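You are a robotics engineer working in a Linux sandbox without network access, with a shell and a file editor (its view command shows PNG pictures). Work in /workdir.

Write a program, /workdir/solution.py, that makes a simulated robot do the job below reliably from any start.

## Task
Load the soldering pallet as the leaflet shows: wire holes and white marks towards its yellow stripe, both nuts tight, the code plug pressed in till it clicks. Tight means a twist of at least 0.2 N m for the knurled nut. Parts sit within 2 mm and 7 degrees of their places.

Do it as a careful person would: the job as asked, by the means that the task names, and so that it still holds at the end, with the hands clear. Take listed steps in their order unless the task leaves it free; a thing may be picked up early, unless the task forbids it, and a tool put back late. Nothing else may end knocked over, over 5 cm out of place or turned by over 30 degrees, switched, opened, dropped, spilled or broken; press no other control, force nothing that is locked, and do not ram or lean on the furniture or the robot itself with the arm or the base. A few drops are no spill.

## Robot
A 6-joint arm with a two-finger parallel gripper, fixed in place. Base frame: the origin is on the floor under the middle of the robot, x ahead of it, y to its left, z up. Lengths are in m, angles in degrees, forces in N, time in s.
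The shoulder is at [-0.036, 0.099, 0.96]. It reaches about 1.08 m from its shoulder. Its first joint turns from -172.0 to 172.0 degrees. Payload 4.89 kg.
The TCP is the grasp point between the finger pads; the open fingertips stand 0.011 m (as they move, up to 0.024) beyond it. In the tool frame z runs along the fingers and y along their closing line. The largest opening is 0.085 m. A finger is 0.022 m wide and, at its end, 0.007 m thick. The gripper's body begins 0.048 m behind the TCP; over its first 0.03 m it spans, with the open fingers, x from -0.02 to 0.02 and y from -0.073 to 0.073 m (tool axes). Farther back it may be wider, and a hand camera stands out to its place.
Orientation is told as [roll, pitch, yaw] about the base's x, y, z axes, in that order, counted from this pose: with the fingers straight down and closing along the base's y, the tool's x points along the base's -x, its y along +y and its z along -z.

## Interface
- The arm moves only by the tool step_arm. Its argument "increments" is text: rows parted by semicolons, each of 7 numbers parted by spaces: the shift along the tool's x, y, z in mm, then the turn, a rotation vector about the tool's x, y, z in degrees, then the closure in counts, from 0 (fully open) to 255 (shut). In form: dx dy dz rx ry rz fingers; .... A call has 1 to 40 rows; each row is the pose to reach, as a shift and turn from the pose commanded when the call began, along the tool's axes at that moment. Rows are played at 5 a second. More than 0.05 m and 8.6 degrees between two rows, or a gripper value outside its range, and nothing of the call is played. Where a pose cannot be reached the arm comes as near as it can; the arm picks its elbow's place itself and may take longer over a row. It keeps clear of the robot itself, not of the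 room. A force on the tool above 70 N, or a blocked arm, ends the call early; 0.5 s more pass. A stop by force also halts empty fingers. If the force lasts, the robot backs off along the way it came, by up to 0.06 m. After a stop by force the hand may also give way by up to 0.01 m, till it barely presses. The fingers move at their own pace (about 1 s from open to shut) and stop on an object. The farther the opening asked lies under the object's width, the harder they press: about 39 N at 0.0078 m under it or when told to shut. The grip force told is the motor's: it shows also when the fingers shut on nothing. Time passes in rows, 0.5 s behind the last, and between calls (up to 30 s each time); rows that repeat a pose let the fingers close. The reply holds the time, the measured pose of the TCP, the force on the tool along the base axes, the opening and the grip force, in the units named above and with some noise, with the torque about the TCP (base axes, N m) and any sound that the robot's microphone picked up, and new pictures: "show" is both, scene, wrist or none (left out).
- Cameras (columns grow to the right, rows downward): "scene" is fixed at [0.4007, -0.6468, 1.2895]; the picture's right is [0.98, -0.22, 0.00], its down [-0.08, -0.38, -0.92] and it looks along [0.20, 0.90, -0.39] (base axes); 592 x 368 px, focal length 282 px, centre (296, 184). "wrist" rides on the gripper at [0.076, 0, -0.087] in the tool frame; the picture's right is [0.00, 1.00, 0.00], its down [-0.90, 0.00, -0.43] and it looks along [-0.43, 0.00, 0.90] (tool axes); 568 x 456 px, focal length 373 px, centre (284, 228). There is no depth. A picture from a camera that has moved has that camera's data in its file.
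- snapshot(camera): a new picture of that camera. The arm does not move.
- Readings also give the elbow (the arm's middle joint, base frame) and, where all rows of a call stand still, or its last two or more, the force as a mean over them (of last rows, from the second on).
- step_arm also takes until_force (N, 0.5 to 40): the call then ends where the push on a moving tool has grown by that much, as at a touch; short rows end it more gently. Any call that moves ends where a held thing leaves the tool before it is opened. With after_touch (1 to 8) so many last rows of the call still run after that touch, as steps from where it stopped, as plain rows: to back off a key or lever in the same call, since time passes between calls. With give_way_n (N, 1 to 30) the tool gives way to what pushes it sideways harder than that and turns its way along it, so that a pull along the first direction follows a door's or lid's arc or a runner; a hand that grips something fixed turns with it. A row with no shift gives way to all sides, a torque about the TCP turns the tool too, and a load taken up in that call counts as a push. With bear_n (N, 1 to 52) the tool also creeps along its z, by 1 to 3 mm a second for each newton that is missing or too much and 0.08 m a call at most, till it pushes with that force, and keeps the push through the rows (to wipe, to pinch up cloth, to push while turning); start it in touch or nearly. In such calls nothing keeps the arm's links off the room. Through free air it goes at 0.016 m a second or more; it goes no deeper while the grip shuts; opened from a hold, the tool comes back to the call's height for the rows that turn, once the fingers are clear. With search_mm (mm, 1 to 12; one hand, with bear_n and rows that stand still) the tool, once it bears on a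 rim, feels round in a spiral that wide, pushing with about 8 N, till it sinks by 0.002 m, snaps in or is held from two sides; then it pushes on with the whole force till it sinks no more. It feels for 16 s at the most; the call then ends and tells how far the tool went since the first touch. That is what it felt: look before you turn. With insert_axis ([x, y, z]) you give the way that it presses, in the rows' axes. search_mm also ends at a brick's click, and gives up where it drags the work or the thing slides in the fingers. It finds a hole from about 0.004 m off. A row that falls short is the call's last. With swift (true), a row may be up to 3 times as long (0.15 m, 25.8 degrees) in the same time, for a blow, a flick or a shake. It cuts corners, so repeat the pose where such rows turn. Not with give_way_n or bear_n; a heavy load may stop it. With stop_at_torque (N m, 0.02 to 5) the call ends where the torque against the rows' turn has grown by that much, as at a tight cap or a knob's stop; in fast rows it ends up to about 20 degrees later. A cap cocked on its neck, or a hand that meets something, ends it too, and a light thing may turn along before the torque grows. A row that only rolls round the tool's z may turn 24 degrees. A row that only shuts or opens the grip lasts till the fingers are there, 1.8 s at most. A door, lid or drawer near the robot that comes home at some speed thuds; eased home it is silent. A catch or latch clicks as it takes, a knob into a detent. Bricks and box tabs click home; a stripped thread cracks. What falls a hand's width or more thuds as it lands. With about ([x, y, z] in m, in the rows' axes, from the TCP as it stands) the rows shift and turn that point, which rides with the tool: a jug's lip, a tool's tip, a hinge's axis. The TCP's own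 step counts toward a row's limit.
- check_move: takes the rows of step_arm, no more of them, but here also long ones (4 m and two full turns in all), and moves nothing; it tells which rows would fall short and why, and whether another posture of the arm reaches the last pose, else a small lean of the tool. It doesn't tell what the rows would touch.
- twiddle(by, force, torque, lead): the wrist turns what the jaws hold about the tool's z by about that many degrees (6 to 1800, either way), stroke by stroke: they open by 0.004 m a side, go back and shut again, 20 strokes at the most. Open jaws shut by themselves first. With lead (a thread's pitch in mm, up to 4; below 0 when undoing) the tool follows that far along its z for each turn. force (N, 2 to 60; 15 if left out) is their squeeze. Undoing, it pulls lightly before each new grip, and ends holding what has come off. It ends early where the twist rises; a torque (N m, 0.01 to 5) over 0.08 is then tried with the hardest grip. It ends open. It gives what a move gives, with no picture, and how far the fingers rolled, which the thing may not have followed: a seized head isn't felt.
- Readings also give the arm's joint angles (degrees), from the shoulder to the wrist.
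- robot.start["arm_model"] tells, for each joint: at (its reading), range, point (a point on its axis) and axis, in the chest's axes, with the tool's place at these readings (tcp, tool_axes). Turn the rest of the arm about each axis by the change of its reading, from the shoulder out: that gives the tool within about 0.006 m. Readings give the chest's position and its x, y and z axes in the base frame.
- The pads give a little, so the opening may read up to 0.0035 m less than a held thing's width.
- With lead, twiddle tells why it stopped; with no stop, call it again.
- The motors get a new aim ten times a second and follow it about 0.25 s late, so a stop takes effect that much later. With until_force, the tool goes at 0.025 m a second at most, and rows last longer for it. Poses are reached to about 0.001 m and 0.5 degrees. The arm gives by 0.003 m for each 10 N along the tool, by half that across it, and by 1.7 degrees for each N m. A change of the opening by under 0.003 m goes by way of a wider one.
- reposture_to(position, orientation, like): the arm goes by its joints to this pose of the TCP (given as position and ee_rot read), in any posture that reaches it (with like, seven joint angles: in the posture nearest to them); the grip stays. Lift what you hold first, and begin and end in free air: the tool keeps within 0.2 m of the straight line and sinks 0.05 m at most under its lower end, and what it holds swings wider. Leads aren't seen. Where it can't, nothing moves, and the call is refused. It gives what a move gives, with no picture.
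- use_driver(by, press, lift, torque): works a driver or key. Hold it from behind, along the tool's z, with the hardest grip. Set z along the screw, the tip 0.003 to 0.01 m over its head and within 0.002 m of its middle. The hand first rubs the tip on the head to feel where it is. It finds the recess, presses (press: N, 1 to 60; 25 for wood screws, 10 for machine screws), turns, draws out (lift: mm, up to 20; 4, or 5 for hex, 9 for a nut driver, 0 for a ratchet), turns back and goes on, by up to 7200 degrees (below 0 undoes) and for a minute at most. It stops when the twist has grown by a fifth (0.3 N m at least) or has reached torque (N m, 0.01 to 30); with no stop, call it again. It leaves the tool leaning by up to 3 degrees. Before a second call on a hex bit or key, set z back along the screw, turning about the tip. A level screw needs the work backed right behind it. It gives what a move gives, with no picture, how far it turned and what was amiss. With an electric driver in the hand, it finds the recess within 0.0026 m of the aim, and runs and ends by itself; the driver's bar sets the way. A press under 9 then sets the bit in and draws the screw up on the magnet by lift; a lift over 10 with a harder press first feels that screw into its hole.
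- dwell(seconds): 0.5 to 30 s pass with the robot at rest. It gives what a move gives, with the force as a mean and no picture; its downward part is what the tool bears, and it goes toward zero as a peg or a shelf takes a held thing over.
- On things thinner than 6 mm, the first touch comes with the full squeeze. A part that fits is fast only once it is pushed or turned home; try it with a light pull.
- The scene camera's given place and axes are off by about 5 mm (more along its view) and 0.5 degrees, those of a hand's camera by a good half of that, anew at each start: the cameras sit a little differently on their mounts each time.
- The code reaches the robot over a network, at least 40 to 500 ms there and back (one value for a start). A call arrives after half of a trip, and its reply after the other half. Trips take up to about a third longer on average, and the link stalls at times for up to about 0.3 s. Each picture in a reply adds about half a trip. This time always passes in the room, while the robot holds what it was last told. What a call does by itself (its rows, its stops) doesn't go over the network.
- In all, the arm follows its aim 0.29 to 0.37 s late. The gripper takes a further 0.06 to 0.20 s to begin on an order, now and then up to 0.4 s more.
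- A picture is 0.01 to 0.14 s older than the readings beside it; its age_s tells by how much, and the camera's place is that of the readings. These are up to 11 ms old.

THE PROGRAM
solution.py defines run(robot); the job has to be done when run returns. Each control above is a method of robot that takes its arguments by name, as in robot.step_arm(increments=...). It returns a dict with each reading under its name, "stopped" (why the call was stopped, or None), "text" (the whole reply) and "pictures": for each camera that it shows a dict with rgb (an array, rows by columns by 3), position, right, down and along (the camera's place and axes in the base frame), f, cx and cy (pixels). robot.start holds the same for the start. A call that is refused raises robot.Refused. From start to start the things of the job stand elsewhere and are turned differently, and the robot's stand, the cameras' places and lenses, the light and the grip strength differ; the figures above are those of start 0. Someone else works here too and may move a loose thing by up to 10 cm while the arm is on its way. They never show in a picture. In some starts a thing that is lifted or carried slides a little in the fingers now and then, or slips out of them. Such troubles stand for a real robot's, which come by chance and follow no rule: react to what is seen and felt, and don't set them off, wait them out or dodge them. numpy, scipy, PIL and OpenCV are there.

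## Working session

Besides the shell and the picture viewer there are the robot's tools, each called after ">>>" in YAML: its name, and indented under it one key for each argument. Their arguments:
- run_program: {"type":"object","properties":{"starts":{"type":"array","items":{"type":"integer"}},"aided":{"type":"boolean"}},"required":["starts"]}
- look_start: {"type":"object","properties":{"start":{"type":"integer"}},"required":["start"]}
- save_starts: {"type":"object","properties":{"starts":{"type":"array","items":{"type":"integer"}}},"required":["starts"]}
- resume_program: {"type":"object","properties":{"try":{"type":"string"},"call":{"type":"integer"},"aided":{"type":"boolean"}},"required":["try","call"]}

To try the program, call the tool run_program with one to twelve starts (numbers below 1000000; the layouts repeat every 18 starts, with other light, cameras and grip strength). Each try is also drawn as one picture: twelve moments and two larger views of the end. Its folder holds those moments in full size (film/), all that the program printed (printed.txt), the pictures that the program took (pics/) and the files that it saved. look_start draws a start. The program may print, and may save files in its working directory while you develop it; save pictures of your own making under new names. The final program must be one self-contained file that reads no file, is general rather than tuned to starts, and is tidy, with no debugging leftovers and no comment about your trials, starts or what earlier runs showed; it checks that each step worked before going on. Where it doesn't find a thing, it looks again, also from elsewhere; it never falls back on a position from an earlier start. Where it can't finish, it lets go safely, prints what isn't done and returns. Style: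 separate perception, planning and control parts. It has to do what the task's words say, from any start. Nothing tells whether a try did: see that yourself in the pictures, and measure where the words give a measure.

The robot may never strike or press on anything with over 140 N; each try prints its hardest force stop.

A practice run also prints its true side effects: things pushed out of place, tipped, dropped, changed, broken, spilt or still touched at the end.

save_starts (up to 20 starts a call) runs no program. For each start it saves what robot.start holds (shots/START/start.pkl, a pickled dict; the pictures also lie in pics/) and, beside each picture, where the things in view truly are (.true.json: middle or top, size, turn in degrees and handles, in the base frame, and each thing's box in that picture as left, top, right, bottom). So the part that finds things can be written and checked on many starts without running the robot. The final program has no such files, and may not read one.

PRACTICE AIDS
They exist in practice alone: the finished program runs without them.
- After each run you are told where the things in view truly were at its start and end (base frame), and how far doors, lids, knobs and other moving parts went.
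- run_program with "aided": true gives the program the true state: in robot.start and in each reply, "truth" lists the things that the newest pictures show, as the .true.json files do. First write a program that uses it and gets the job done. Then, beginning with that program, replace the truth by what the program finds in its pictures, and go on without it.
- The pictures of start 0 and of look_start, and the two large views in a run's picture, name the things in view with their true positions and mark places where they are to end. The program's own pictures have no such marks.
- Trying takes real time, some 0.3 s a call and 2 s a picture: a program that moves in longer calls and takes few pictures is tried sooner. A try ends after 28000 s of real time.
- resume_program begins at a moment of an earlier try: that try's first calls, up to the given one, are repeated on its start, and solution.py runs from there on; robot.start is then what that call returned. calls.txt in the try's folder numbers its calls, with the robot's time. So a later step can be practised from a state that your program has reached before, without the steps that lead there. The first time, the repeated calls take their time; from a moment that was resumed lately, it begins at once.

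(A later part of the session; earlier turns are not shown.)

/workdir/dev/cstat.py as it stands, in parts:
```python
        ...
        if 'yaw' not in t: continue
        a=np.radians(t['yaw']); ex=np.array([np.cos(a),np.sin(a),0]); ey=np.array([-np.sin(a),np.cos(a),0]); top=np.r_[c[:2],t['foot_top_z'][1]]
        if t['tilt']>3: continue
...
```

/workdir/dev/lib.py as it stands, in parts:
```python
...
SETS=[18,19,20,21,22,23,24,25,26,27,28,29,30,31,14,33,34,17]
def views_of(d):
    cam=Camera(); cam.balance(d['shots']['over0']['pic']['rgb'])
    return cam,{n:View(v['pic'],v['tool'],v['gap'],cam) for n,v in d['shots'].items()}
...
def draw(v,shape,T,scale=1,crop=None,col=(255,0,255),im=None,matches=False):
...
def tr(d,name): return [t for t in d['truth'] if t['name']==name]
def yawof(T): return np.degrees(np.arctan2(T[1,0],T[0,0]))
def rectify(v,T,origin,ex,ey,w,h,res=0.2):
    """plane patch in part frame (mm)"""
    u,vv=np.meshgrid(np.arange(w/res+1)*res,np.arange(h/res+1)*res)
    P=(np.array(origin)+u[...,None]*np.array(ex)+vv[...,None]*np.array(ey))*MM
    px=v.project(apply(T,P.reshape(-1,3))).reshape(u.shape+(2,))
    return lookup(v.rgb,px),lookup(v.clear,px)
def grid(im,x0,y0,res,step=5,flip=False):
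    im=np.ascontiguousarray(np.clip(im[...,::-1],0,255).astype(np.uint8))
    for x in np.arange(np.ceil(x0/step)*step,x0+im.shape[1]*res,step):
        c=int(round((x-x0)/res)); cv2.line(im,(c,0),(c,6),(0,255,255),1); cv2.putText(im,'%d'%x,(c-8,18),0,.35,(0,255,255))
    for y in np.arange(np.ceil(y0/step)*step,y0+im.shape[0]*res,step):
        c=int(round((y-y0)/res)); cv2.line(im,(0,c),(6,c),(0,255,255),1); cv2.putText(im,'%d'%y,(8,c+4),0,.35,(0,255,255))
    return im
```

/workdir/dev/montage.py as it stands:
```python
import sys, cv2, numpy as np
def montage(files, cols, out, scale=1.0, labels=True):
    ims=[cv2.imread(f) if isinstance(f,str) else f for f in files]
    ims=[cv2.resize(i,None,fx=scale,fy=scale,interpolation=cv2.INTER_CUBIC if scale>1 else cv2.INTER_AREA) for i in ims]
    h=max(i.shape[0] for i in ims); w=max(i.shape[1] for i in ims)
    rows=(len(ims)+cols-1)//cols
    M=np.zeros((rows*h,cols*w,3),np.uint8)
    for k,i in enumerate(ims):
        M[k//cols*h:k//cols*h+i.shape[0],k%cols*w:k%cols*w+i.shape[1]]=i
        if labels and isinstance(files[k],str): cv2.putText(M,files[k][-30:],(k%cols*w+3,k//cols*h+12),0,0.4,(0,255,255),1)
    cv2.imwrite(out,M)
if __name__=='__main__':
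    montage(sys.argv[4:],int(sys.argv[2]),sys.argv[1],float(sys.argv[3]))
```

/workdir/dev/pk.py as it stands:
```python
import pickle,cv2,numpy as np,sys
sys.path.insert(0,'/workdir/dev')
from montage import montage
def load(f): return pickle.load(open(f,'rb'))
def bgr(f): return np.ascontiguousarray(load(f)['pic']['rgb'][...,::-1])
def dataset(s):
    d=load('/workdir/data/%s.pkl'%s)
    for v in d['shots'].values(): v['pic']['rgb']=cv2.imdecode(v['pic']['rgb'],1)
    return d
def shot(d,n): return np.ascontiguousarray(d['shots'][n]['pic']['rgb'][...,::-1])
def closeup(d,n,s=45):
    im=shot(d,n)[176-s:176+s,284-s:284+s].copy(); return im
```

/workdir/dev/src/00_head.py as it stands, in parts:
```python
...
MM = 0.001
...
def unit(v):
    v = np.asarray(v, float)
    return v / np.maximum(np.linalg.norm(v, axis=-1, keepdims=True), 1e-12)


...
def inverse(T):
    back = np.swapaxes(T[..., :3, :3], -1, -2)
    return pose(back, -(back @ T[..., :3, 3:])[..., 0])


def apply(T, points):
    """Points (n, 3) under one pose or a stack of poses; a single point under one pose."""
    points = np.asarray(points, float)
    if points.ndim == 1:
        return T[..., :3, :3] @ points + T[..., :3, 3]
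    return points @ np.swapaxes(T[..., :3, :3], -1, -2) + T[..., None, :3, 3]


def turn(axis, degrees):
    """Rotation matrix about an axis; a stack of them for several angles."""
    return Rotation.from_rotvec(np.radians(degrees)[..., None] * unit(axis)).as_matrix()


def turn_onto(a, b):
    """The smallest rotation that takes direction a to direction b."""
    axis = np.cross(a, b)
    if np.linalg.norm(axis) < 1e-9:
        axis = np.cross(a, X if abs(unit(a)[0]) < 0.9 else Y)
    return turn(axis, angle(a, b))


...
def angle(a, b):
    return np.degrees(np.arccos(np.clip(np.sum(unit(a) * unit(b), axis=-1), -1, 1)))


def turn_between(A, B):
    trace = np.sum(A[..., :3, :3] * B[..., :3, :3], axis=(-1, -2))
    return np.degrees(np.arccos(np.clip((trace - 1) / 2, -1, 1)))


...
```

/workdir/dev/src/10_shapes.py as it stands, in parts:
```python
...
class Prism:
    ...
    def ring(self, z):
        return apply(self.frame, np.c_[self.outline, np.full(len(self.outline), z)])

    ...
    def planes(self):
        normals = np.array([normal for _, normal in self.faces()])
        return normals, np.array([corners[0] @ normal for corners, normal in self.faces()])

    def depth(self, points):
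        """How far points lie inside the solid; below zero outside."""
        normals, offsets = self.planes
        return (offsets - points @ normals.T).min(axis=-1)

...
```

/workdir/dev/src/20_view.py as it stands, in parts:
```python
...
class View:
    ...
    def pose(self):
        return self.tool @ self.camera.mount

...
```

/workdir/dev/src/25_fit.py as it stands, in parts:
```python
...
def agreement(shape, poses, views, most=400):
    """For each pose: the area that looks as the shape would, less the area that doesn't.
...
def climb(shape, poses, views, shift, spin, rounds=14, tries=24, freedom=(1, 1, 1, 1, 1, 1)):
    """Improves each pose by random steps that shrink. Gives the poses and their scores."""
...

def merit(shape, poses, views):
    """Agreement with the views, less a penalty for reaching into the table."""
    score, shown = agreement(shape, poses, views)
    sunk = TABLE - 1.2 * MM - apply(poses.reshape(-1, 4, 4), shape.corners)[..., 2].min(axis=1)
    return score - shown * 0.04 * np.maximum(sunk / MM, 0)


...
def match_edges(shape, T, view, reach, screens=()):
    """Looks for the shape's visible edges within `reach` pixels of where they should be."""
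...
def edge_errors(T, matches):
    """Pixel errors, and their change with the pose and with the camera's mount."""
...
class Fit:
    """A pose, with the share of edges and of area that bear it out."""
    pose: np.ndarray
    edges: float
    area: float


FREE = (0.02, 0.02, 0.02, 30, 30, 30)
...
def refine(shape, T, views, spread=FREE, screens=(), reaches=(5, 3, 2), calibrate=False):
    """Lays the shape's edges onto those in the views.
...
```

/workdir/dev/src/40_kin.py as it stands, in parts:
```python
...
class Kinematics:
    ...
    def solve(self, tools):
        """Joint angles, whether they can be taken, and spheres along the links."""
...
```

View /workdir/view/a.png

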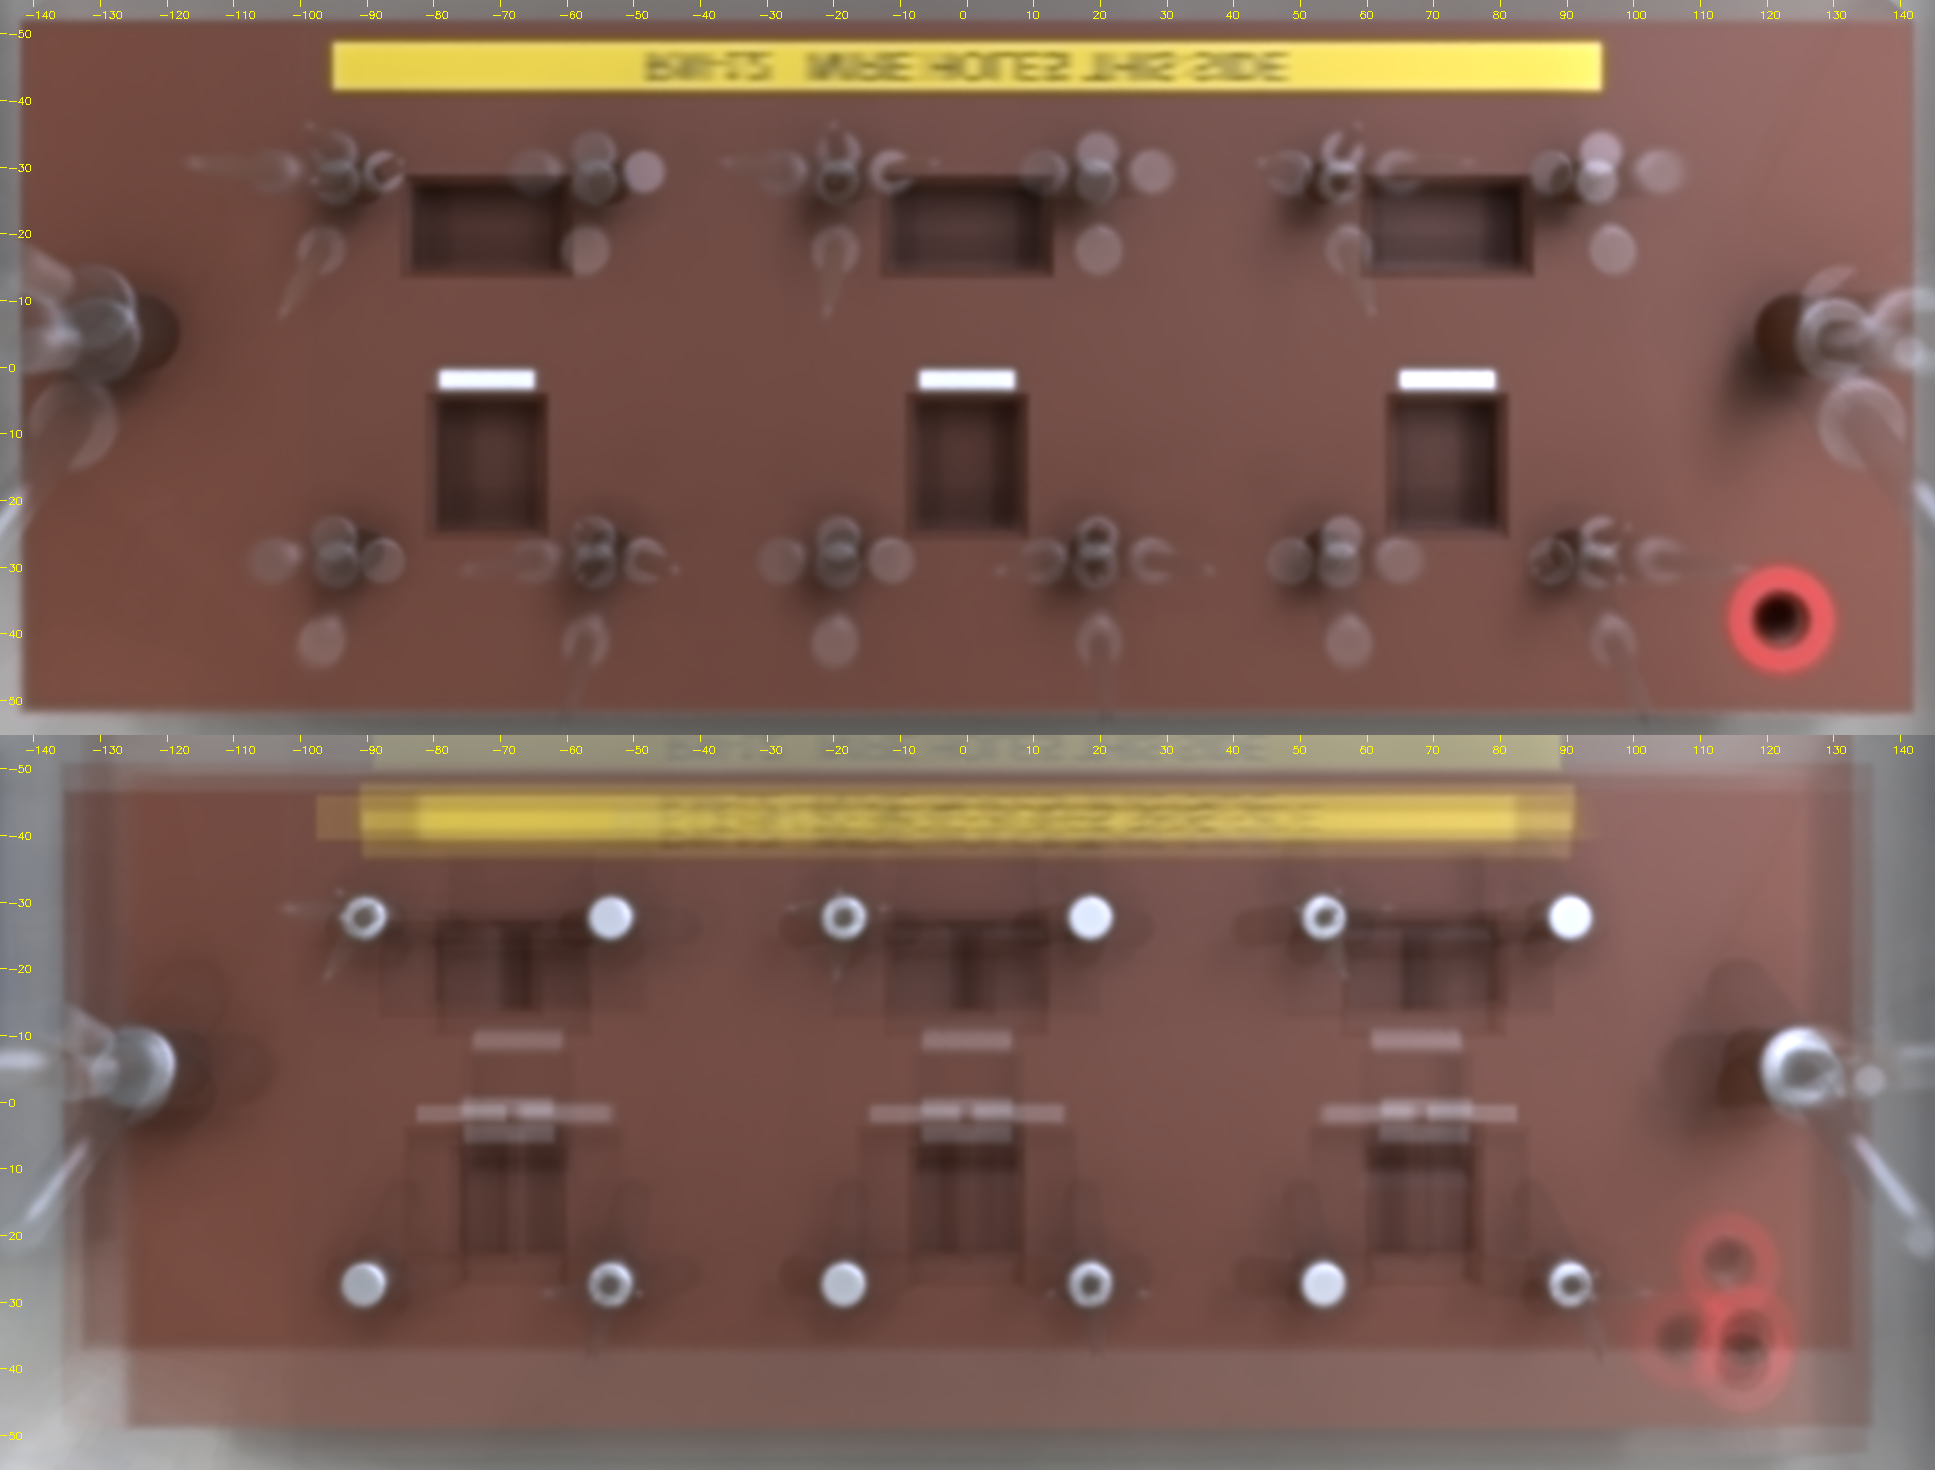

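```bash
cd /workdir/dev && cat >> src/25_fit.py <<'E'
def resting_turns(shape, step=15.0):
    """Rotations for each way that the shape can lie, at each heading."""
    return np.concatenate([
        turn(Z, np.arange(0, 1 if shape.round and abs(up[2]) == 1 else 360, step)) @ turn_onto(up, Z)
        for up in shape.rests])


def look_alikes(shape, T):
    """The poses in which the shape would fill nearly the same space."""
    turns = [np.eye(3), turn(X, 180.0)]
    if not shape.round:
        size = shape.high - shape.low
        turns = [R for R in Rotation.create_group("O").as_matrix()
                 if np.abs(np.abs(R) @ size - size).max() < 7 * MM]
    bulk = max(shape.solids, key=lambda solid: np.ptp(solid.outline, axis=0).prod() * (solid.high - solid.low))
    centre = pose(position=bulk.ring((bulk.low + bulk.high) / 2).mean(axis=0))
    return T @ centre @ pose(np.array(turns)) @ inverse(centre)


def search(shape, near, views, screens=(), turns=None):
    """The fits of a shape that lies anyhow close to a point, the best first."""
    if turns is None:
        turns = np.concatenate([resting_turns(shape), Rotation.random(150, 0).as_matrix()])
    seeds = pose(turns, near) @ pose(position=-shape.middle)
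    seeds, scores = climb(shape, seeds, views, 5 * MM, 0, rounds=4, tries=8)
    seeds, scores = climb(shape, seeds[np.argsort(-scores)[:16]], views, 3 * MM, 18)
    seeds, scores = climb(shape, look_alikes(shape, seeds[np.argmax(scores)]), views, 1.5 * MM, 8)
    fits = [refine(shape, T, views, screens=screens) for T in seeds[np.argsort(-scores)[:4]]]
    for fit in fits:
        fit.merit = merit(shape, fit.pose, views, most=4000)[0]
    return sorted(fits, key=lambda fit: -fit.merit)


E
python3 - <<'E'
p='/workdir/dev/src/25_fit.py'; s=open(p).read()
s=s.replace('def merit(shape, poses, views):','def merit(shape, poses, views, most=400):').replace("score, shown = agreement(shape, poses, views)\n","score, shown = agreement(shape, poses, views, most)\n")
s=s.replace("    area: float\n","    area: float\n    merit: float = 0.0\n")
open(p,'w').write(s)
E
cat > t_parts.py <<'E'
from lib import *
import pickle
cal=pickle.load(open('/workdir/data/cal.pkl','rb'))
kind=sys.argv[1]; shape=dict(terminal=TERMINAL,relay=RELAY,board=BOARD,nut=NUT,plug=PLUG,bar=BAR)[kind]
tn=dict(terminal='screw terminal',relay='cube relay',board='relay board',nut='knurled nut',plug='code plug',bar='clamp bar')[kind]
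rng=np.random.default_rng(1); out={}; ims=[]; errs=[]
for s in SETS:
    d=dataset(s); cam,V=views_of(d); cam.mount=cal[s][0]
    for j in range(4):
        names=[n for n in V if n.startswith('%s%d_'%(kind,j))]
        if not names: continue
        vs=[V[n] for n in names]; c=np.array(d['shots'][names[0]]['target'])
        t=min(tr(d,tn),key=lambda t:np.linalg.norm(np.array(t['centre'])-c)); t0=time.time()
        fits=search(shape,c+rng.normal(size=3)*.003,vs); f=fits[0]
        e=(apply(f.pose,shape.middle)-c)*1000; tilt=angle(f.pose[:3,2],Z); dy=(yawof(f.pose)-t['yaw']+180)%360-180
        if shape.round: dy=0
        if kind=='bar': dy=(dy+90)%180-90
        other=[g for g in fits[1:] if (angle(g.pose[:3,2],f.pose[:3,2]) if shape.round or kind=='bar' else turn_between(g.pose,f.pose))>30]
        marg=1-other[0].merit/f.merit if other else 1
        bad=np.abs(e).max()>1.0 or abs(tilt-t['tilt'])>2.5 or abs(dy)>2
        errs.append(np.r_[e,tilt-t['tilt'],dy,f.edges,f.area,marg])
        if bad or marg<0.06: print(s,j,'BAD' if bad else 'ok',e.round(1),'tilt %.1f/%d dyaw %.1f e%.2f a%.2f marg %.2f n%d %.1fs'%(tilt,t['tilt'],dy,f.edges,f.area,marg,len(vs),time.time()-t0))
        out[s,j]=(f.pose,names,not bad)
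        if bad and len(ims)<18: ims+=[draw(v,shape,f.pose,3 if shape.radius<.03 else 1.5 if shape.radius<.1 else .6,crop=50 if shape.radius<.03 else 100 if shape.radius<.1 else 250) for v in vs]
errs=np.array(errs); print('median',np.median(errs,0).round(2),'\np90abs',np.percentile(np.abs(errs),90,axis=0).round(2),'min',errs[:,5:].min(0).round(2),len(errs))
pickle.dump(out,open('/workdir/data/fit_%s.pkl'%kind,'wb'))
if ims: montage(ims,6,'/workdir/view/%s.png'%kind)
E
export OMP_NUM_THREADS=1 OPENBLAS_NUM_THREADS=1; (time python3 t_parts.py terminal) > /tmp/a.txt 2>&1 & (time python3 t_parts.py relay) > /tmp/b.txt 2>&1; wait; cat /tmp/a.txt /tmp/b.txt
```

```text
18 1 BAD [-0.4 -0.2 -1.3] tilt 2.2/0 dyaw 0.1 e0.75 a0.85 marg 0.11 n3 1.1s
19 0 BAD [ 0.8  0.2 -1.4] tilt 1.7/0 dyaw 0.5 e0.74 a0.87 marg 0.13 n3 1.0s
19 1 BAD [-0.5 -0.3 -1.4] tilt 0.9/0 dyaw 1.2 e0.62 a0.83 marg 0.05 n3 1.1s
19 2 BAD [-0.  -0.4 -1.8] tilt 23.6/25 dyaw -0.5 e0.73 a0.88 marg 0.09 n3 1.0s
20 0 BAD [ 0.2 -0.2 -1.2] tilt 2.9/0 dyaw 1.7 e0.72 a0.82 marg 0.04 n3 1.2s
20 1 BAD [ 0.   0.2 -1.4] tilt 2.1/0 dyaw -0.3 e0.73 a0.89 marg 0.10 n3 1.1s
20 2 ok [ 0.1 -0.2 -0.9] tilt 0.3/0 dyaw 0.9 e0.81 a0.86 marg 0.05 n3 1.2s
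21 0 BAD [ 0.3 -0.7 -0.8] tilt 31.6/30 dyaw -2.6 e0.65 a0.88 marg 0.11 n3 1.0s
21 1 BAD [ 0.8 -0.2 -0.8] tilt 3.0/0 dyaw 0.6 e0.63 a0.76 marg 0.07 n3 1.1s
21 2 BAD [ 0.4  0.3 -1.7] tilt 1.3/0 dyaw -0.5 e0.72 a0.84 marg 0.07 n3 1.0s
22 0 BAD [ 0.2  0.5 -1.4] tilt 2.3/0 dyaw -0.6 e0.83 a0.86 marg 0.07 n3 1.0s
23 0 BAD [ 0.1 -0.1 -1.1] tilt 22.8/23 dyaw -0.1 e0.75 a0.85 marg 0.14 n3 1.2s
23 2 BAD [ 0.4  0.3 -1.1] tilt 1.5/0 dyaw -0.1 e0.79 a0.90 marg 0.08 n3 1.0s
24 0 BAD [ 0.3 -0.2 -1. ] tilt 3.4/0 dyaw 0.7 e0.75 a0.79 marg 0.14 n3 0.9s
24 1 BAD [-0.2  0.4 -1.1] tilt 1.5/0 dyaw 0.2 e0.77 a0.88 marg 0.13 n3 0.9s
24 2 BAD [ 0.2 -0.3 -1. ] tilt 2.7/0 dyaw -1.1 e0.77 a0.84 marg 0.05 n3 1.0s
25 0 BAD [ 0.1 -0.4 -1.1] tilt 1.2/0 dyaw 0.9 e0.73 a0.72 marg 0.11 n3 1.1s
25 1 BAD [-0.7 -1.   0.5] tilt 83.6/90 dyaw -0.4 e0.64 a0.83 marg 0.23 n3 1.0s
25 2 ok [ 0.4  0.3 -0.6] tilt 2.0/0 dyaw -0.1 e0.76 a0.93 marg 0.05 n3 1.0s
26 0 BAD [-0.  -0.2 -1.2] tilt 1.6/0 dyaw -0.3 e0.74 a0.86 marg 0.09 n3 1.1s
26 1 BAD [-0.1  0.2 -1. ] tilt 3.4/0 dyaw 0.5 e0.82 a0.93 marg 0.08 n3 1.2s
26 2 ok [-0.4  0.4 -0.7] tilt 21.4/22 dyaw 0.8 e0.85 a0.91 marg 0.05 n3 1.1s
27 0 BAD [-0.4 -0.5 -1.3] tilt 1.5/0 dyaw 0.2 e0.81 a0.87 marg 0.08 n3 1.1s
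27 1 BAD [-0.5 -0.1 -1. ] tilt 1.5/0 dyaw -0.4 e0.83 a0.88 marg 0.10 n3 1.1s
27 2 BAD [ 0.  -0.4 -1.3] tilt 1.4/0 dyaw 0.6 e0.81 a0.81 marg 0.07 n3 1.2s
28 0 BAD [ 0.2  0.2 -1.4] tilt 3.3/0 dyaw 0.2 e0.84 a0.92 marg 0.09 n3 1.1s
28 1 BAD [-0.2 -0.  -1.3] tilt 0.7/0 dyaw 0.3 e0.79 a0.83 marg 0.03 n3 1.2s
28 2 BAD [ 0.3  0.  -1.5] tilt 3.3/0 dyaw -0.6 e0.79 a0.86 marg 0.08 n3 1.1s
29 0 BAD [ 0.1  0.5 -1.1] tilt 1.1/0 dyaw 0.4 e0.71 a0.81 marg 0.04 n3 1.3s
29 1 BAD [ 0.4 -0.4 -1.1] tilt 0.8/0 dyaw -0.2 e0.73 a0.84 marg 0.06 n3 1.4s
29 2 BAD [ 0.4 -0.  -1.2] tilt 3.3/0 dyaw 0.5 e0.74 a0.85 marg 0.07 n3 1.3s
30 0 BAD [ 0.1  0.1 -1.2] tilt 1.8/0 dyaw -1.6 e0.81 a0.92 marg 0.09 n3 1.4s
30 2 BAD [-0.2  0.1 -1.1] tilt 2.7/0 dyaw -0.2 e0.78 a0.90 marg 0.02 n3 1.2s
31 0 BAD [ 0.2  0.7 -1.6] tilt 4.0/0 dyaw 0.1 e0.79 a0.89 marg 0.09 n3 1.3s
31 1 BAD [ 0.3 -0.  -1.4] tilt 3.7/0 dyaw 0.2 e0.77 a0.87 marg 0.09 n3 1.1s
31 2 BAD [ 0.4  0.  -1.2] tilt 2.5/0 dyaw 0.9 e0.68 a0.85 marg 0.03 n3 1.0s
14 0 BAD [ 1.1 -0.5  0.5] tilt 91.6/90 dyaw -0.4 e0.63 a0.81 marg 0.02 n3 0.9s
14 1 BAD [-0.8 -0.5  0.3] tilt 80.5/90 dyaw 1.6 e0.60 a0.80 marg 0.25 n3 1.0s
14 2 BAD [0.3 0.6 0.8] tilt 93.6/90 dyaw -0.5 e0.63 a0.84 marg 0.06 n3 1.0s
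33 0 BAD [-0.4 -0.4 -1.1] tilt 0.4/0 dyaw -0.6 e0.71 a0.92 marg 0.07 n3 1.0s
33 1 BAD [ 0.3 -0.1 -1.3] tilt 3.8/0 dyaw 1.4 e0.67 a0.80 marg 0.02 n3 0.9s
33 2 BAD [-0.2 -0.3 -1.5] tilt 1.9/0 dyaw 0.2 e0.84 a0.92 marg 0.13 n3 0.9s
34 0 BAD [-0.4  0.5 -0.8] tilt 4.4/0 dyaw 0.5 e0.55 a0.76 marg 0.07 n3 0.9s
34 1 BAD [ 0.1  0.3 -1.1] tilt 1.4/0 dyaw 0.1 e0.72 a0.85 marg 0.05 n3 1.1s
34 2 BAD [ 0.8  0.1 -1.3] tilt 3.8/0 dyaw -0.9 e0.71 a0.83 marg 0.08 n3 1.0s
17 0 BAD [-0.  -0.  -1.5] tilt 2.3/0 dyaw 0.3 e0.72 a0.83 marg 0.13 n3 1.1s
17 1 BAD [-0.4  0.3 -1.7] tilt 1.0/0 dyaw -0.7 e0.73 a0.84 marg 0.06 n3 1.1s
17 2 BAD [-0.   0.3 -1.3] tilt 2.2/0 dyaw -0.1 e0.70 a0.85 marg 0.08 n3 1.0s
median [ 0.08 -0.02 -1.13  1.65  0.11  0.74  0.85  0.08] 
p90abs [0.66 0.53 1.47 3.76 1.18 0.82 0.91 0.13] min [0.55 0.72 0.02] 54

real	1m6.531s
user	1m4.265s
sys	0m1.005s
19 1 BAD [ 0.5 -0.  -0.3] tilt 2.8/0 dyaw 1.3 e0.58 a0.41 marg 1.04 n3 1.5s
19 2 BAD [ 0.3 -0.3 -0.4] tilt 2.8/0 dyaw 0.0 e0.63 a0.46 marg 0.94 n3 1.5s
20 0 BAD [-0.4 -0.3 -0.4] tilt 81.7/90 dyaw 163.3 e0.64 a0.66 marg 0.33 n3 1.6s
20 1 BAD [-0.4 -0.4 -0.1] tilt 2.5/0 dyaw -1.1 e0.68 a0.51 marg 0.69 n3 1.5s
20 2 BAD [ 0.4  0.6 -0.4] tilt 2.7/0 dyaw 0.5 e0.70 a0.40 marg 1.14 n3 1.3s
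21 0 BAD [-0.2  0.5 -1.1] tilt 81.8/90 dyaw -165.0 e0.58 a0.67 marg 0.28 n3 1.4s
21 2 BAD [ 0.4  0.2 -1.1] tilt 2.5/0 dyaw 1.1 e0.67 a0.55 marg 0.68 n3 1.3s
22 0 BAD [ 0.3  0.3 -0.4] tilt 2.6/0 dyaw 0.1 e0.71 a0.45 marg 1.18 n3 1.4s
23 1 BAD [ 0.1  0.4 -0.4] tilt 3.0/0 dyaw -0.6 e0.66 a0.42 marg 1.01 n3 1.3s
25 1 BAD [0.3 0.6 0. ] tilt 3.2/0 dyaw 1.0 e0.72 a0.53 marg 0.67 n3 1.4s
26 2 BAD [ 0.1 -0.1 -0.3] tilt 2.7/0 dyaw 0.2 e0.72 a0.52 marg 0.68 n3 1.7s
27 1 BAD [ 0.   0.4 -0.2] tilt 2.7/0 dyaw 0.5 e0.65 a0.46 marg 0.91 n3 1.7s
29 1 BAD [-0.6  0.4 -0.5] tilt 2.8/0 dyaw 0.7 e0.62 a0.43 marg 0.91 n3 1.3s
30 0 BAD [ 0.2  0.2 -0.2] tilt 2.9/0 dyaw -0.3 e0.66 a0.52 marg 0.90 n3 1.5s
14 1 BAD [-0.   0.2  0. ] tilt 2.6/0 dyaw -0.5 e0.58 a0.41 marg 0.95 n3 1.4s
14 2 BAD [-0.5  0.1  0.1] tilt 0.3/0 dyaw -2.4 e0.59 a0.37 marg 0.89 n3 1.5s
33 2 BAD [-0.8  1.  -0.3] tilt 90.6/90 dyaw 116.3 e0.60 a0.45 marg 0.46 n3 1.3s
34 2 BAD [ 0.2  0.2 -0. ] tilt 4.1/0 dyaw -1.2 e0.63 a0.39 marg 0.86 n3 1.5s
17 0 BAD [ 0.2 -0.6 -0.3] tilt 85.8/90 dyaw 112.2 e0.60 a0.56 marg 0.27 n3 1.6s
17 1 BAD [-0.5 -0.2 -0.5] tilt 86.2/90 dyaw 151.7 e0.56 a0.64 marg 0.41 n3 1.5s
17 2 BAD [ 0.4  0.3 -0.7] tilt 3.1/0 dyaw -0.5 e0.70 a0.52 marg 1.02 n3 1.6s
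median [-0.02  0.17 -0.33  2.13  0.14  0.66  0.46  0.91] 
p90abs [0.58 0.62 0.6  3.21 2.17 0.75 0.65 1.14] min [0.52 0.16 0.27] 54

real	1m28.368s
user	1m25.125s
sys	0m1.935s
```

```bash
cd /workdir/dev && export OMP_NUM_THREADS=1 OPENBLAS_NUM_THREADS=1; (python3 t_parts.py nut; python3 t_parts.py plug) > /tmp/a.txt 2>&1 & (python3 t_parts.py board) > /tmp/b.txt 2>&1; wait; tail -n 30 /tmp/a.txt /tmp/b.txt | cut -c1-110
cat > t_adjust.py <<'E'
from lib import *
import pickle
cal=pickle.load(open('/workdir/data/cal.pkl','rb'))
kind=sys.argv[1]; shape=dict(pallet=PALLET,terminal=TERMINAL,relay=RELAY,board=BOARD,nut=NUT,plug=PLUG,bar=BAR)[kind]
tn=dict(pallet='',terminal='screw terminal',relay='cube relay',board='relay board',nut='knurled nut',plug='code plug',bar='clamp bar')[kind]
cases=[]
fits=pickle.load(open('/workdir/data/fit_%s.pkl'%kind,'rb')) if kind!='pallet' else {}
for s in SETS:
    d=dataset(s); cam,V=views_of(d); cam.mount=cal[s][0]
    if kind=='pallet':
        T=pose(turn(Z,-90.),np.r_[np.round(cal[s][1][:2,3]/.005)*.005,TABLE]); vs=[V[n] for n in V if n.startswith('cal')]
        cases.append((T,vs)); continue
    for (ss,j),(T,names,ok) in fits.items():
        if ss!=s: continue
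        c=np.array(d['shots'][names[0]]['target']); t=min(tr(d,tn),key=lambda t:np.linalg.norm(np.array(t['centre'])-c))
        if t['tilt'] not in (0,180): continue
        vs=[V[n] for n in names]
        R=turn(Z,float(t['yaw'])) if t['tilt']==0 else turn_onto(T[:3,2],-Z)@T[:3,:3]
        z=t['foot_top_z'][0]; 
        if kind=='nut' and z>.7401 and z<.7549 and abs(z-.748)>1e-4: continue
        T=pose(R,c)@pose(position=-shape.middle); T[2,3]+=z-apply(T,shape.corners)[:,2].min()
        cases.append((refine(shape,T,vs,STANDING,reaches=(3,2)).pose,vs))
    for v in V.values():
        if not any(v in c[1] for c in cases): v.rgb=None
P=shape.prisms; H=np.zeros((len(P),6,6)); g=np.zeros((len(P),6)); cnt=np.zeros(len(P))
lo=[np.vstack([p.ring(p.low),p.ring(p.high)]).min(0) for p in P]; hi=[np.vstack([p.ring(p.low),p.ring(p.high)]).max(0) for p in P]
data=[[] for p in P]
for T,vs in cases:
    for v in vs:
        m=match_edges(shape,T,v,3.5)
        if not m: continue
        e,J=edge_errors(T,m); gl=J[:,:3]@T[:3,:3]*MM
        # owner: the prism that has the point on two of its planes
        own=np.argmax([((np.abs(p.planes[1]-m.points@p.planes[0].T)<1e-6).sum(1)>=2)&(p.depth(m.points)>-1e-6) for p in P],axis=0)
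        for i in range(len(P)):
            k=own==i; u=(m.points[k]-lo[i])/np.maximum(hi[i]-lo[i],1e-9); thin=(hi[i]-lo[i])<2e-4; u[:,thin]=1
            data[i].append(np.c_[gl[k]*(1-u),gl[k]*u,e[k],m.weights[k]])
for i,p in enumerate(P):
    D=np.vstack(data[i]); x=np.zeros(6)
    if len(D)<10: continue
    for sc in (2,1.5,1,.7,.7,.7):
        w=D[:,7]/(1+((D[:,6]-D[:,:6]@x)/sc)**2)**2; A=D[:,:6].T@(w[:,None]*D[:,:6]); x=np.linalg.solve(A+.3*np.eye(6),D[:,:6].T@(w*D[:,6]))
    l=lo[i]/MM+x[:3]; h=hi[i]/MM+x[3:]
    print('%-6s'%p.paint,' '.join('[%7.2f %7.2f]'%(a,b) for a,b in zip(l,h)),'mid',((l+h)/2)[:2].round(2),'size',(h-l).round(2),'w',np.diag(A).round())
# textures
ims=[]
if kind!='pallet':
  L,Hh=shape.low/MM-3,shape.high/MM+3; b=shape.solids[0]; bl=lo[0]/MM; bh=hi[0]/MM; res=0.1 if shape.radius<.1 else .2
  for n,o,ex,ey,w,h,x0,y0 in [(Z,(L[0],L[1],bh[2]),X,Y,Hh[0]-L[0],Hh[1]-L[1],L[0],L[1]),(-Y,(L[0],bl[1],L[2]),X,Z,Hh[0]-L[0],Hh[2]-L[2],L[0],L[2]),(X,(bh[0],L[1],L[2]),Y,Z,Hh[1]-L[1],Hh[2]-L[2],L[1],L[2]),(-Z,(L[0],L[1],bl[2]),X,Y,Hh[0]-L[0],Hh[1]-L[1],L[0],L[1])]:
    a=0;ww=1e-9
    for T,vs in cases:
        for v in vs:
            if unit(v.eye-T[:3,3])@(T[:3,:3]@n)>0.35:
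                im,wt=rectify(v,T,o,ex,ey,w,h,res); a=a+im*wt[...,None]; ww=ww+wt[...,None]
    if np.ndim(a): ims.append(grid(a/ww*1.5,x0,y0,res,5 if res<.15 else 10))
  montage(ims,4 if res<.15 else 1,'/workdir/view/tex_%s.png'%kind)
E
(python3 t_adjust.py pallet; python3 t_adjust.py terminal; python3 t_adjust.py plug) > /tmp/a.txt 2>&1 &  (python3 t_adjust.py relay; python3 t_adjust.py nut;python3 t_adjust.py board) > /tmp/b.txt 2>&1; wait; cat /tmp/a.txt /tmp/b.txt | cut -c1-150
```

```text
==> /tmp/a.txt <==
25 0 ok [-0.  -0.1 -0.2] tilt 2.4/0 dyaw 0.0 e0.86 a0.94 marg 0.03 n3 0.7s
26 0 ok [ 0.4  0.1 -0.6] tilt 40.4/42 dyaw 0.0 e0.85 a0.89 marg 0.04 n3 0.7s
26 1 ok [ 0.1 -0.6  0.4] tilt 2.0/0 dyaw 0.0 e0.83 a0.77 marg 0.03 n3 0.6s
27 0 BAD [-0.1 -0.2  1. ] tilt 177.5/180 dyaw 0.0 e0.79 a0.92 marg 0.20 n3 0.7s
27 1 ok [-0.2 -0.4 -0.4] tilt 33.0/33 dyaw 0.0 e0.87 a0.95 marg 0.04 n3 0.7s
28 0 ok [ 0.1  0.  -0.6] tilt 40.0/41 dyaw 0.0 e0.87 a0.89 marg 0.04 n3 0.7s
28 1 ok [ 0.2  0.5 -1. ] tilt 1.0/0 dyaw 0.0 e0.84 a0.94 marg 0.03 n3 0.7s
29 0 ok [ 0.1 -0.   0. ] tilt 2.0/0 dyaw 0.0 e0.82 a0.76 marg 0.01 n3 0.7s
29 1 BAD [-0.1 -0.1  0.4] tilt 2.6/0 dyaw 0.0 e0.82 a0.93 marg 0.04 n3 0.7s
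30 0 BAD [ 0.4  0.  -0. ] tilt 3.1/0 dyaw 0.0 e0.84 a0.92 marg 0.04 n3 0.7s
30 1 BAD [ 0.1 -0.1 -0. ] tilt 2.9/0 dyaw 0.0 e0.89 a0.95 marg 0.05 n3 0.7s
31 0 ok [-0.  -0.1 -0.2] tilt 1.6/0 dyaw 0.0 e0.84 a0.93 marg 0.03 n3 0.7s
31 1 ok [ 0.2 -0.  -0. ] tilt 1.2/0 dyaw 0.0 e0.83 a0.75 marg 0.04 n3 0.7s
14 0 BAD [ 1.6  1.3 -0.4] tilt 39.8/0 dyaw 0.0 e0.46 a0.52 marg 0.12 n3 0.7s
14 1 ok [ 0.5 -0.   0.1] tilt 1.5/0 dyaw 0.0 e0.75 a0.60 marg 0.03 n3 0.7s
33 0 BAD [ 2.4 -3.7  8.2] tilt 66.8/180 dyaw 0.0 e0.14 a-0.79 marg -0.00 n3 0.9s
33 1 ok [ 0.1 -0.2  0.3] tilt 1.7/0 dyaw 0.0 e0.74 a0.80 marg 0.03 n3 0.8s
34 0 ok [0.  0.1 0.2] tilt 1.9/0 dyaw 0.0 e0.84 a0.93 marg 0.03 n3 0.8s
34 1 ok [ 0.1 -0.1  0.2] tilt 0.6/0 dyaw 0.0 e0.84 a0.94 marg 0.03 n3 0.6s
17 0 ok [-0.  -0.  -0.4] tilt 36.0/37 dyaw 0.0 e0.79 a0.89 marg 0.04 n3 0.7s
17 1 BAD [-0.1  0.  -0.3] tilt 2.6/0 dyaw 0.0 e0.89 a0.76 marg 0.04 n3 0.7s
median [ 0.03 -0.06 -0.02  1.88  0.    0.83  0.89  0.04] 
p90abs [0.48 0.54 1.01 2.98 0.   0.87 0.95 0.12] min [ 0.14 -0.79 -0.  ] 36
21 0 BAD [ 0.3  0.5 -1.3] tilt 0.4/0 dyaw 0.0 e0.79 a0.48 marg 0.22 n3 0.6s
27 0 BAD [-0.2  0.7 -1.1] tilt 1.1/0 dyaw 0.0 e0.79 a0.51 marg 0.21 n3 0.5s
28 0 BAD [ 0.2  0.  -1.1] tilt 0.6/0 dyaw 0.0 e0.84 a0.50 marg 0.23 n3 0.5s
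31 0 BAD [-0.4  0.4 -1.1] tilt 0.3/0 dyaw 0.0 e0.81 a0.40 marg 0.29 n3 0.5s
17 0 BAD [ 0.4  0.1 -1.2] tilt 0.0/0 dyaw 0.0 e0.81 a0.58 marg 0.23 n3 0.5s
median [ 0.09  0.17 -0.8   0.29  0.    0.83  0.47  0.23] 
p90abs [0.43 0.49 1.14 0.57 0.   0.88 0.56 0.28] min [0.79 0.36 0.2 ] 18

==> /tmp/b.txt <==
27 1 BAD [-9.7  1.2  8.8] tilt 100.6/0 dyaw 62.2 e0.17 a0.25 marg 0.02 n3 0.9s
27 2 BAD [16.2 -3.2  7. ] tilt 69.2/0 dyaw -109.7 e0.20 a0.07 marg 0.16 n3 0.9s
30 1 BAD [-11.5  -3.6   5.8] tilt 119.6/0 dyaw -64.9 e0.15 a0.13 marg 0.02 n3 0.9s
33 2 ok [ 0.3  0.6 -0.1] tilt 170.2/170 dyaw 0.3 e0.84 a0.81 marg 0.00 n3 0.9s
34 1 ok [ 0.2 -0.4  0.2] tilt 0.5/0 dyaw -0.2 e0.56 a0.28 marg 0.05 n3 0.8s
34 2 BAD [-8.7 -6.1 -0.1] tilt 143.6/0 dyaw -94.1 e0.24 a0.15 marg 0.05 n3 0.7s
median [ 0.03  0.03 -0.13  0.26  0.04  0.88  0.61  0.13] 
p90abs [0.55 0.58 0.44 0.81 0.58 0.92 0.69 0.19] min [0.15 0.07 0.  ] 54
brown  [-142.04  142.16] [ -51.99   52.15] [   8.34   19.74] mid [0.06 0.08] size [284.2  104.14  11.4 ] w [1217. 7321.  857. 1183. 3291. 2948.]
grey   [-141.45  141.33] [ -52.03   52.00] [  -0.95    6.00] mid [-0.06 -0.01] size [282.78 104.03   6.95] w [ 1. 45. 16.  3.  0.  0.]
gold   [ -95.06   95.22] [ -48.71  -41.44] [  19.98   20.15] mid [  0.08 -45.07] size [1.9028e+02 7.2700e+00 1.7000e-01] w [ 116. 4969.    0.   87. 50
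red    [ 114.08  130.02] [  29.93   45.88] [  19.98   20.22] mid [122.05  37.91] size [15.95 15.95  0.24] w [250. 249.   0. 235. 249. 330.]
hole   [ 117.93  126.38] [  33.71   42.18] [  19.98   20.25] mid [122.16  37.94] size [8.45 8.46 0.27] w [177. 186.   0. 194. 114. 252.]
white  [ -79.16  -64.75] [   0.49    3.46] [  19.98   20.13] mid [-71.95   1.97] size [14.41  2.97  0.15] w [117. 437.   0. 120. 441. 122.]
white  [  -7.14    7.26] [   0.50    3.50] [  19.98   20.10] mid [0.06 2.  ] size [14.39  3.    0.12] w [108. 440.   0. 106. 429. 137.]
white  [  64.91   79.26] [   0.54    3.50] [  19.98   20.09] mid [72.09  2.02] size [14.35  2.97  0.11] w [138. 473.   0. 129. 443. 168.]
metal  [ -93.36  -87.18] [ -30.68  -24.69] [  20.00   30.70] mid [-90.27 -27.69] size [ 6.17  5.99 10.7 ] w [ 52. 198.   0. 144. 139.  31.]
metal  [ -93.78  -87.23] [  24.30   30.72] [  20.00   31.05] mid [-90.51  27.51] size [ 6.56  6.42 11.05] w [132. 211.   0. 190. 203.  73.]
metal  [ -56.64  -50.51] [ -30.70  -24.40] [  20.00   31.18] mid [-53.57 -27.55] size [ 6.13  6.29 11.18] w [183. 279.   0. 169. 185. 113.]
metal  [ -56.64  -50.15] [  24.21   30.68] [  20.00   30.67] mid [-53.4   27.44] size [ 6.5   6.47 10.67] w [ 51. 172.   0. 102.  84.  29.]
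metal  [ -21.68  -15.10] [ -30.83  -24.40] [  20.00   30.93] mid [-18.39 -27.62] size [ 6.58  6.43 10.93] w [ 87. 173.   0. 168. 120.  40.]
metal  [ -21.59  -15.21] [  24.19   30.70] [  20.00   31.09] mid [-18.4   27.44] size [ 6.38  6.51 11.09] w [196. 198.   0. 241. 189.  87.]
metal  [  15.48   21.63] [ -30.68  -24.39] [  20.00   31.16] mid [ 18.55 -27.53] size [ 6.15  6.29 11.16] w [192. 267.   0. 254. 199. 118.]
metal  [  15.52   21.75] [  24.12   30.68] [  20.00   30.67] mid [18.64 27.4 ] size [ 6.23  6.56 10.67] w [115. 143.   0. 161.  61.  29.]
metal  [  50.49   56.78] [ -30.71  -24.42] [  20.00   30.99] mid [ 53.63 -27.56] size [ 6.29  6.29 10.99] w [ 55. 217.   0. 123. 138.  34.]
metal  [  50.35   56.61] [  24.37   30.57] [  20.00   31.35] mid [53.48 27.47] size [ 6.27  6.21 11.35] w [113. 206.   0. 237. 213. 108.]
metal  [  87.41   93.50] [ -30.57  -24.45] [  20.00   31.30] mid [ 90.45 -27.51] size [ 6.09  6.12 11.3 ] w [180. 307.   0. 257. 241. 170.]
metal  [  87.39   93.89] [  24.31   30.51] [  20.00   30.66] mid [90.64 27.41] size [ 6.51  6.2  10.66] w [ 54. 211.   0.  90.  98.  34.]
metal  [ -91.06  -89.80] [ -28.73  -24.89] [  31.00   39.71] mid [-90.43 -26.81] size [1.26 3.85 8.71] w [32. 37.  0. 44. 68. 23.]
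metal  [ -54.13  -52.60] [  26.39   28.16] [  31.00   39.62] mid [-53.37  27.28] size [1.54 1.77 8.62] w [45. 37.  0. 30. 36. 26.]
metal  [ -19.33  -17.28] [ -28.55  -25.05] [  31.00   39.67] mid [-18.31 -26.8 ] size [2.05 3.5  8.67] w [33. 37.  0. 30. 19. 21.]
metal  [  15.61   20.64] [  25.93   28.73] [  31.00   39.57] mid [18.12 27.33] size [5.03 2.8  8.57] w [78. 94.  0. 72. 27. 13.]
metal  [  52.67   54.63] [ -29.41  -24.46] [  31.00   39.86] mid [ 53.65 -26.94] size [1.96 4.95 8.86] w [23. 31.  0. 49. 71. 16.]
metal  [  89.96   91.40] [  25.99   28.49] [  31.00   39.50] mid [90.68 27.24] size [1.44 2.5  8.5 ] w [38. 33.  0. 27. 34. 25.]
metal  [-130.01 -117.95] [ -11.11    1.10] [  20.00   32.65] mid [-123.98   -5.01] size [12.06 12.21 12.65] w [ 62. 151.   0.  56.  95.  69.]
metal  [ 117.89  129.70] [ -10.87    0.63] [  20.00   33.18] mid [123.8   -5.12] size [11.81 11.5  13.18] w [ 63. 233.   0. 158. 192. 111.]
metal  [-126.63 -120.89] [  -7.60   -2.28] [  32.60   51.59] mid [-123.76   -4.94] size [ 5.74  5.32 18.99] w [ 61. 161.   0.  58.  59.  76.]
metal  [ 121.91  126.01] [  -7.97   -2.68] [  32.60   52.16] mid [123.96  -5.32] size [ 4.1   5.28 19.56] w [ 39.  85.   0. 135. 135. 164.]
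green  [ -11.29   11.29] [  -6.02    6.05] [   0.23   16.66] mid [-0.    0.01] size [22.58 12.07 16.43] w [2349. 3255.  559. 2215. 3512.  952.]
bore   [ -10.17   -5.01] [  -6.05   -5.98] [  10.45   16.35] mid [-7.59 -6.01] size [5.15 0.07 5.9 ] w [ 19.   0.   4.  29. 192.  22.]
bore   [  -2.35    2.39] [  -6.05   -5.81] [  10.03   16.14] mid [ 0.02 -5.93] size [4.74 0.24 6.11] w [ 41.   0.   3.  30. 207.  18.]
bore   [   4.91    9.89] [  -6.05   -6.12] [   9.77   16.83] mid [ 7.4  -6.09] size [ 4.98 -0.07  7.06] w [ 34.   0.   1.  23. 163.  14.]
red    [  -7.29    7.32] [  -7.23    7.32] [  11.50   33.05] mid [0.02 0.04] size [14.62 14.55 21.55] w [1009.  984.  171. 1100.  967.  382.]
metal  [  -2.79    2.77] [  -2.88    2.88] [   1.06   12.00] mid [-0.01  0.  ] size [ 5.56  5.77 10.94] w [8. 8. 5. 8. 7. 0.]
blue   [  -7.52    7.53] [  -9.38    9.21] [   0.35   16.34] mid [ 0.   -0.09] size [15.05 18.58 15.99] w [1979. 1114.  571. 1902. 2143.  281.]
white  [  -7.77    7.85] [  -9.84   -3.56] [   8.98   17.11] mid [ 0.04 -6.7 ] size [15.62  6.28  8.12] w [ 912. 2339.  178.  828. 1649.  689.]
black  [  -6.86    6.90] [  -4.00    8.50] [  17.58   17.35] mid [0.02 2.25] size [13.76 12.5  -0.23] w [1096.    0.    0.  932. 1231.  783.]
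gold   [ -12.97   12.96] [ -12.98   12.98] [   4.60   12.49] mid [-0. -0.] size [25.93 25.96  7.89] w [1361. 1314.  368. 1282. 1325.  840.]
gold   [  -6.58    7.18] [  -6.78    6.91] [   0.35    5.00] mid [0.3  0.07] size [13.76 13.69  4.65] w [15. 12. 13. 13. 13.  0.]
hole   [  -3.34    3.31] [  -3.39    3.39] [  12.98   12.96] mid [-0.02 -0.  ] size [ 6.66  6.79 -0.02] w [357. 319.   0. 361. 368. 365.]
hole   [  -3.59    4.30] [  -3.78    3.73] [  -0.05    0.36] mid [ 0.35 -0.03] size [7.89 7.5  0.41] w [40. 36.  0. 33. 32. 33.]
green  [ -23.15   23.12] [ -32.16   32.16] [   1.36    1.45] mid [-0.01 -0.  ] size [46.27 64.33  0.09] w [4078. 1604.  276. 4200. 3381. 2352.]
gold   [ -11.16   17.20] [ -31.01  -28.07] [   1.58    1.68] mid [  3.02 -29.54] size [28.36  2.94  0.1 ] w [ 310. 2792.    0.  341. 2818. 1335.]
gold   [ -21.79  -15.26] [ -30.74  -24.31] [   1.58    1.68] mid [-18.52 -27.53] size [6.53 6.43 0.1 ] w [467. 495.   0. 476. 446. 378.]
gold   [  15.30   21.75] [  24.22   30.66] [   1.58    1.70] mid [18.53 27.44] size [6.45 6.45 0.12] w [449. 458.   0. 475. 470. 354.]
gold   [ -10.15   -5.18] [ -23.53  -18.54] [   1.58    1.69] mid [ -7.67 -21.04] size [4.96 4.99 0.11] w [363. 431.   0. 382. 388. 328.]
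gold   [  -2.48    2.52] [ -23.53  -18.54] [   1.58    1.70] mid [ 2.000e-02 -2.103e+01] size [5.   5.   0.12] w [342. 437.   0. 405. 309. 301.]
gold   [   5.11   10.13] [ -23.52  -18.54] [   1.58    1.69] mid [  7.62 -21.03] size [5.02 4.98 0.11] w [352. 429.   0. 414. 319. 308.]
gold   [  -8.46   -3.45] [  19.47   24.44] [   1.58    1.73] mid [-5.95 21.96] size [5.01 4.97 0.15] w [407. 353.   0. 358. 384. 318.]
gold   [   3.54    8.53] [  19.45   24.45] [   1.58    1.72] mid [ 6.03 21.95] size [4.99 5.01 0.14] w [378. 390.   0. 380. 376. 313.]
gold   [  -8.47   -3.49] [   7.26   12.23] [   1.58    1.72] mid [-5.98  9.75] size [4.98 4.97 0.14] w [413. 409.   0. 249. 299. 307.]
gold   [   3.55    8.51] [   7.27   12.27] [   1.58    1.73] mid [6.03 9.77] size [4.97 5.   0.15] w [350. 419.   0. 399. 356. 337.]
gold   [  -2.46    2.52] [   5.23   10.28] [   1.58    1.75] mid [0.03 7.75] size [4.98 5.05 0.17] w [386. 312.   0. 332. 303. 277.]
```

```bash
cd /workdir/dev && python3 montage.py ../view/a.png 1 1.0 ../view/tex_terminal.png ../view/tex_relay.png ../view/tex_nut.png >/dev/null; python3 montage.py ../view/b.png 1 1.0 ../view/tex_board.png ../view/tex_plug.png
```

```text
(no output)
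```

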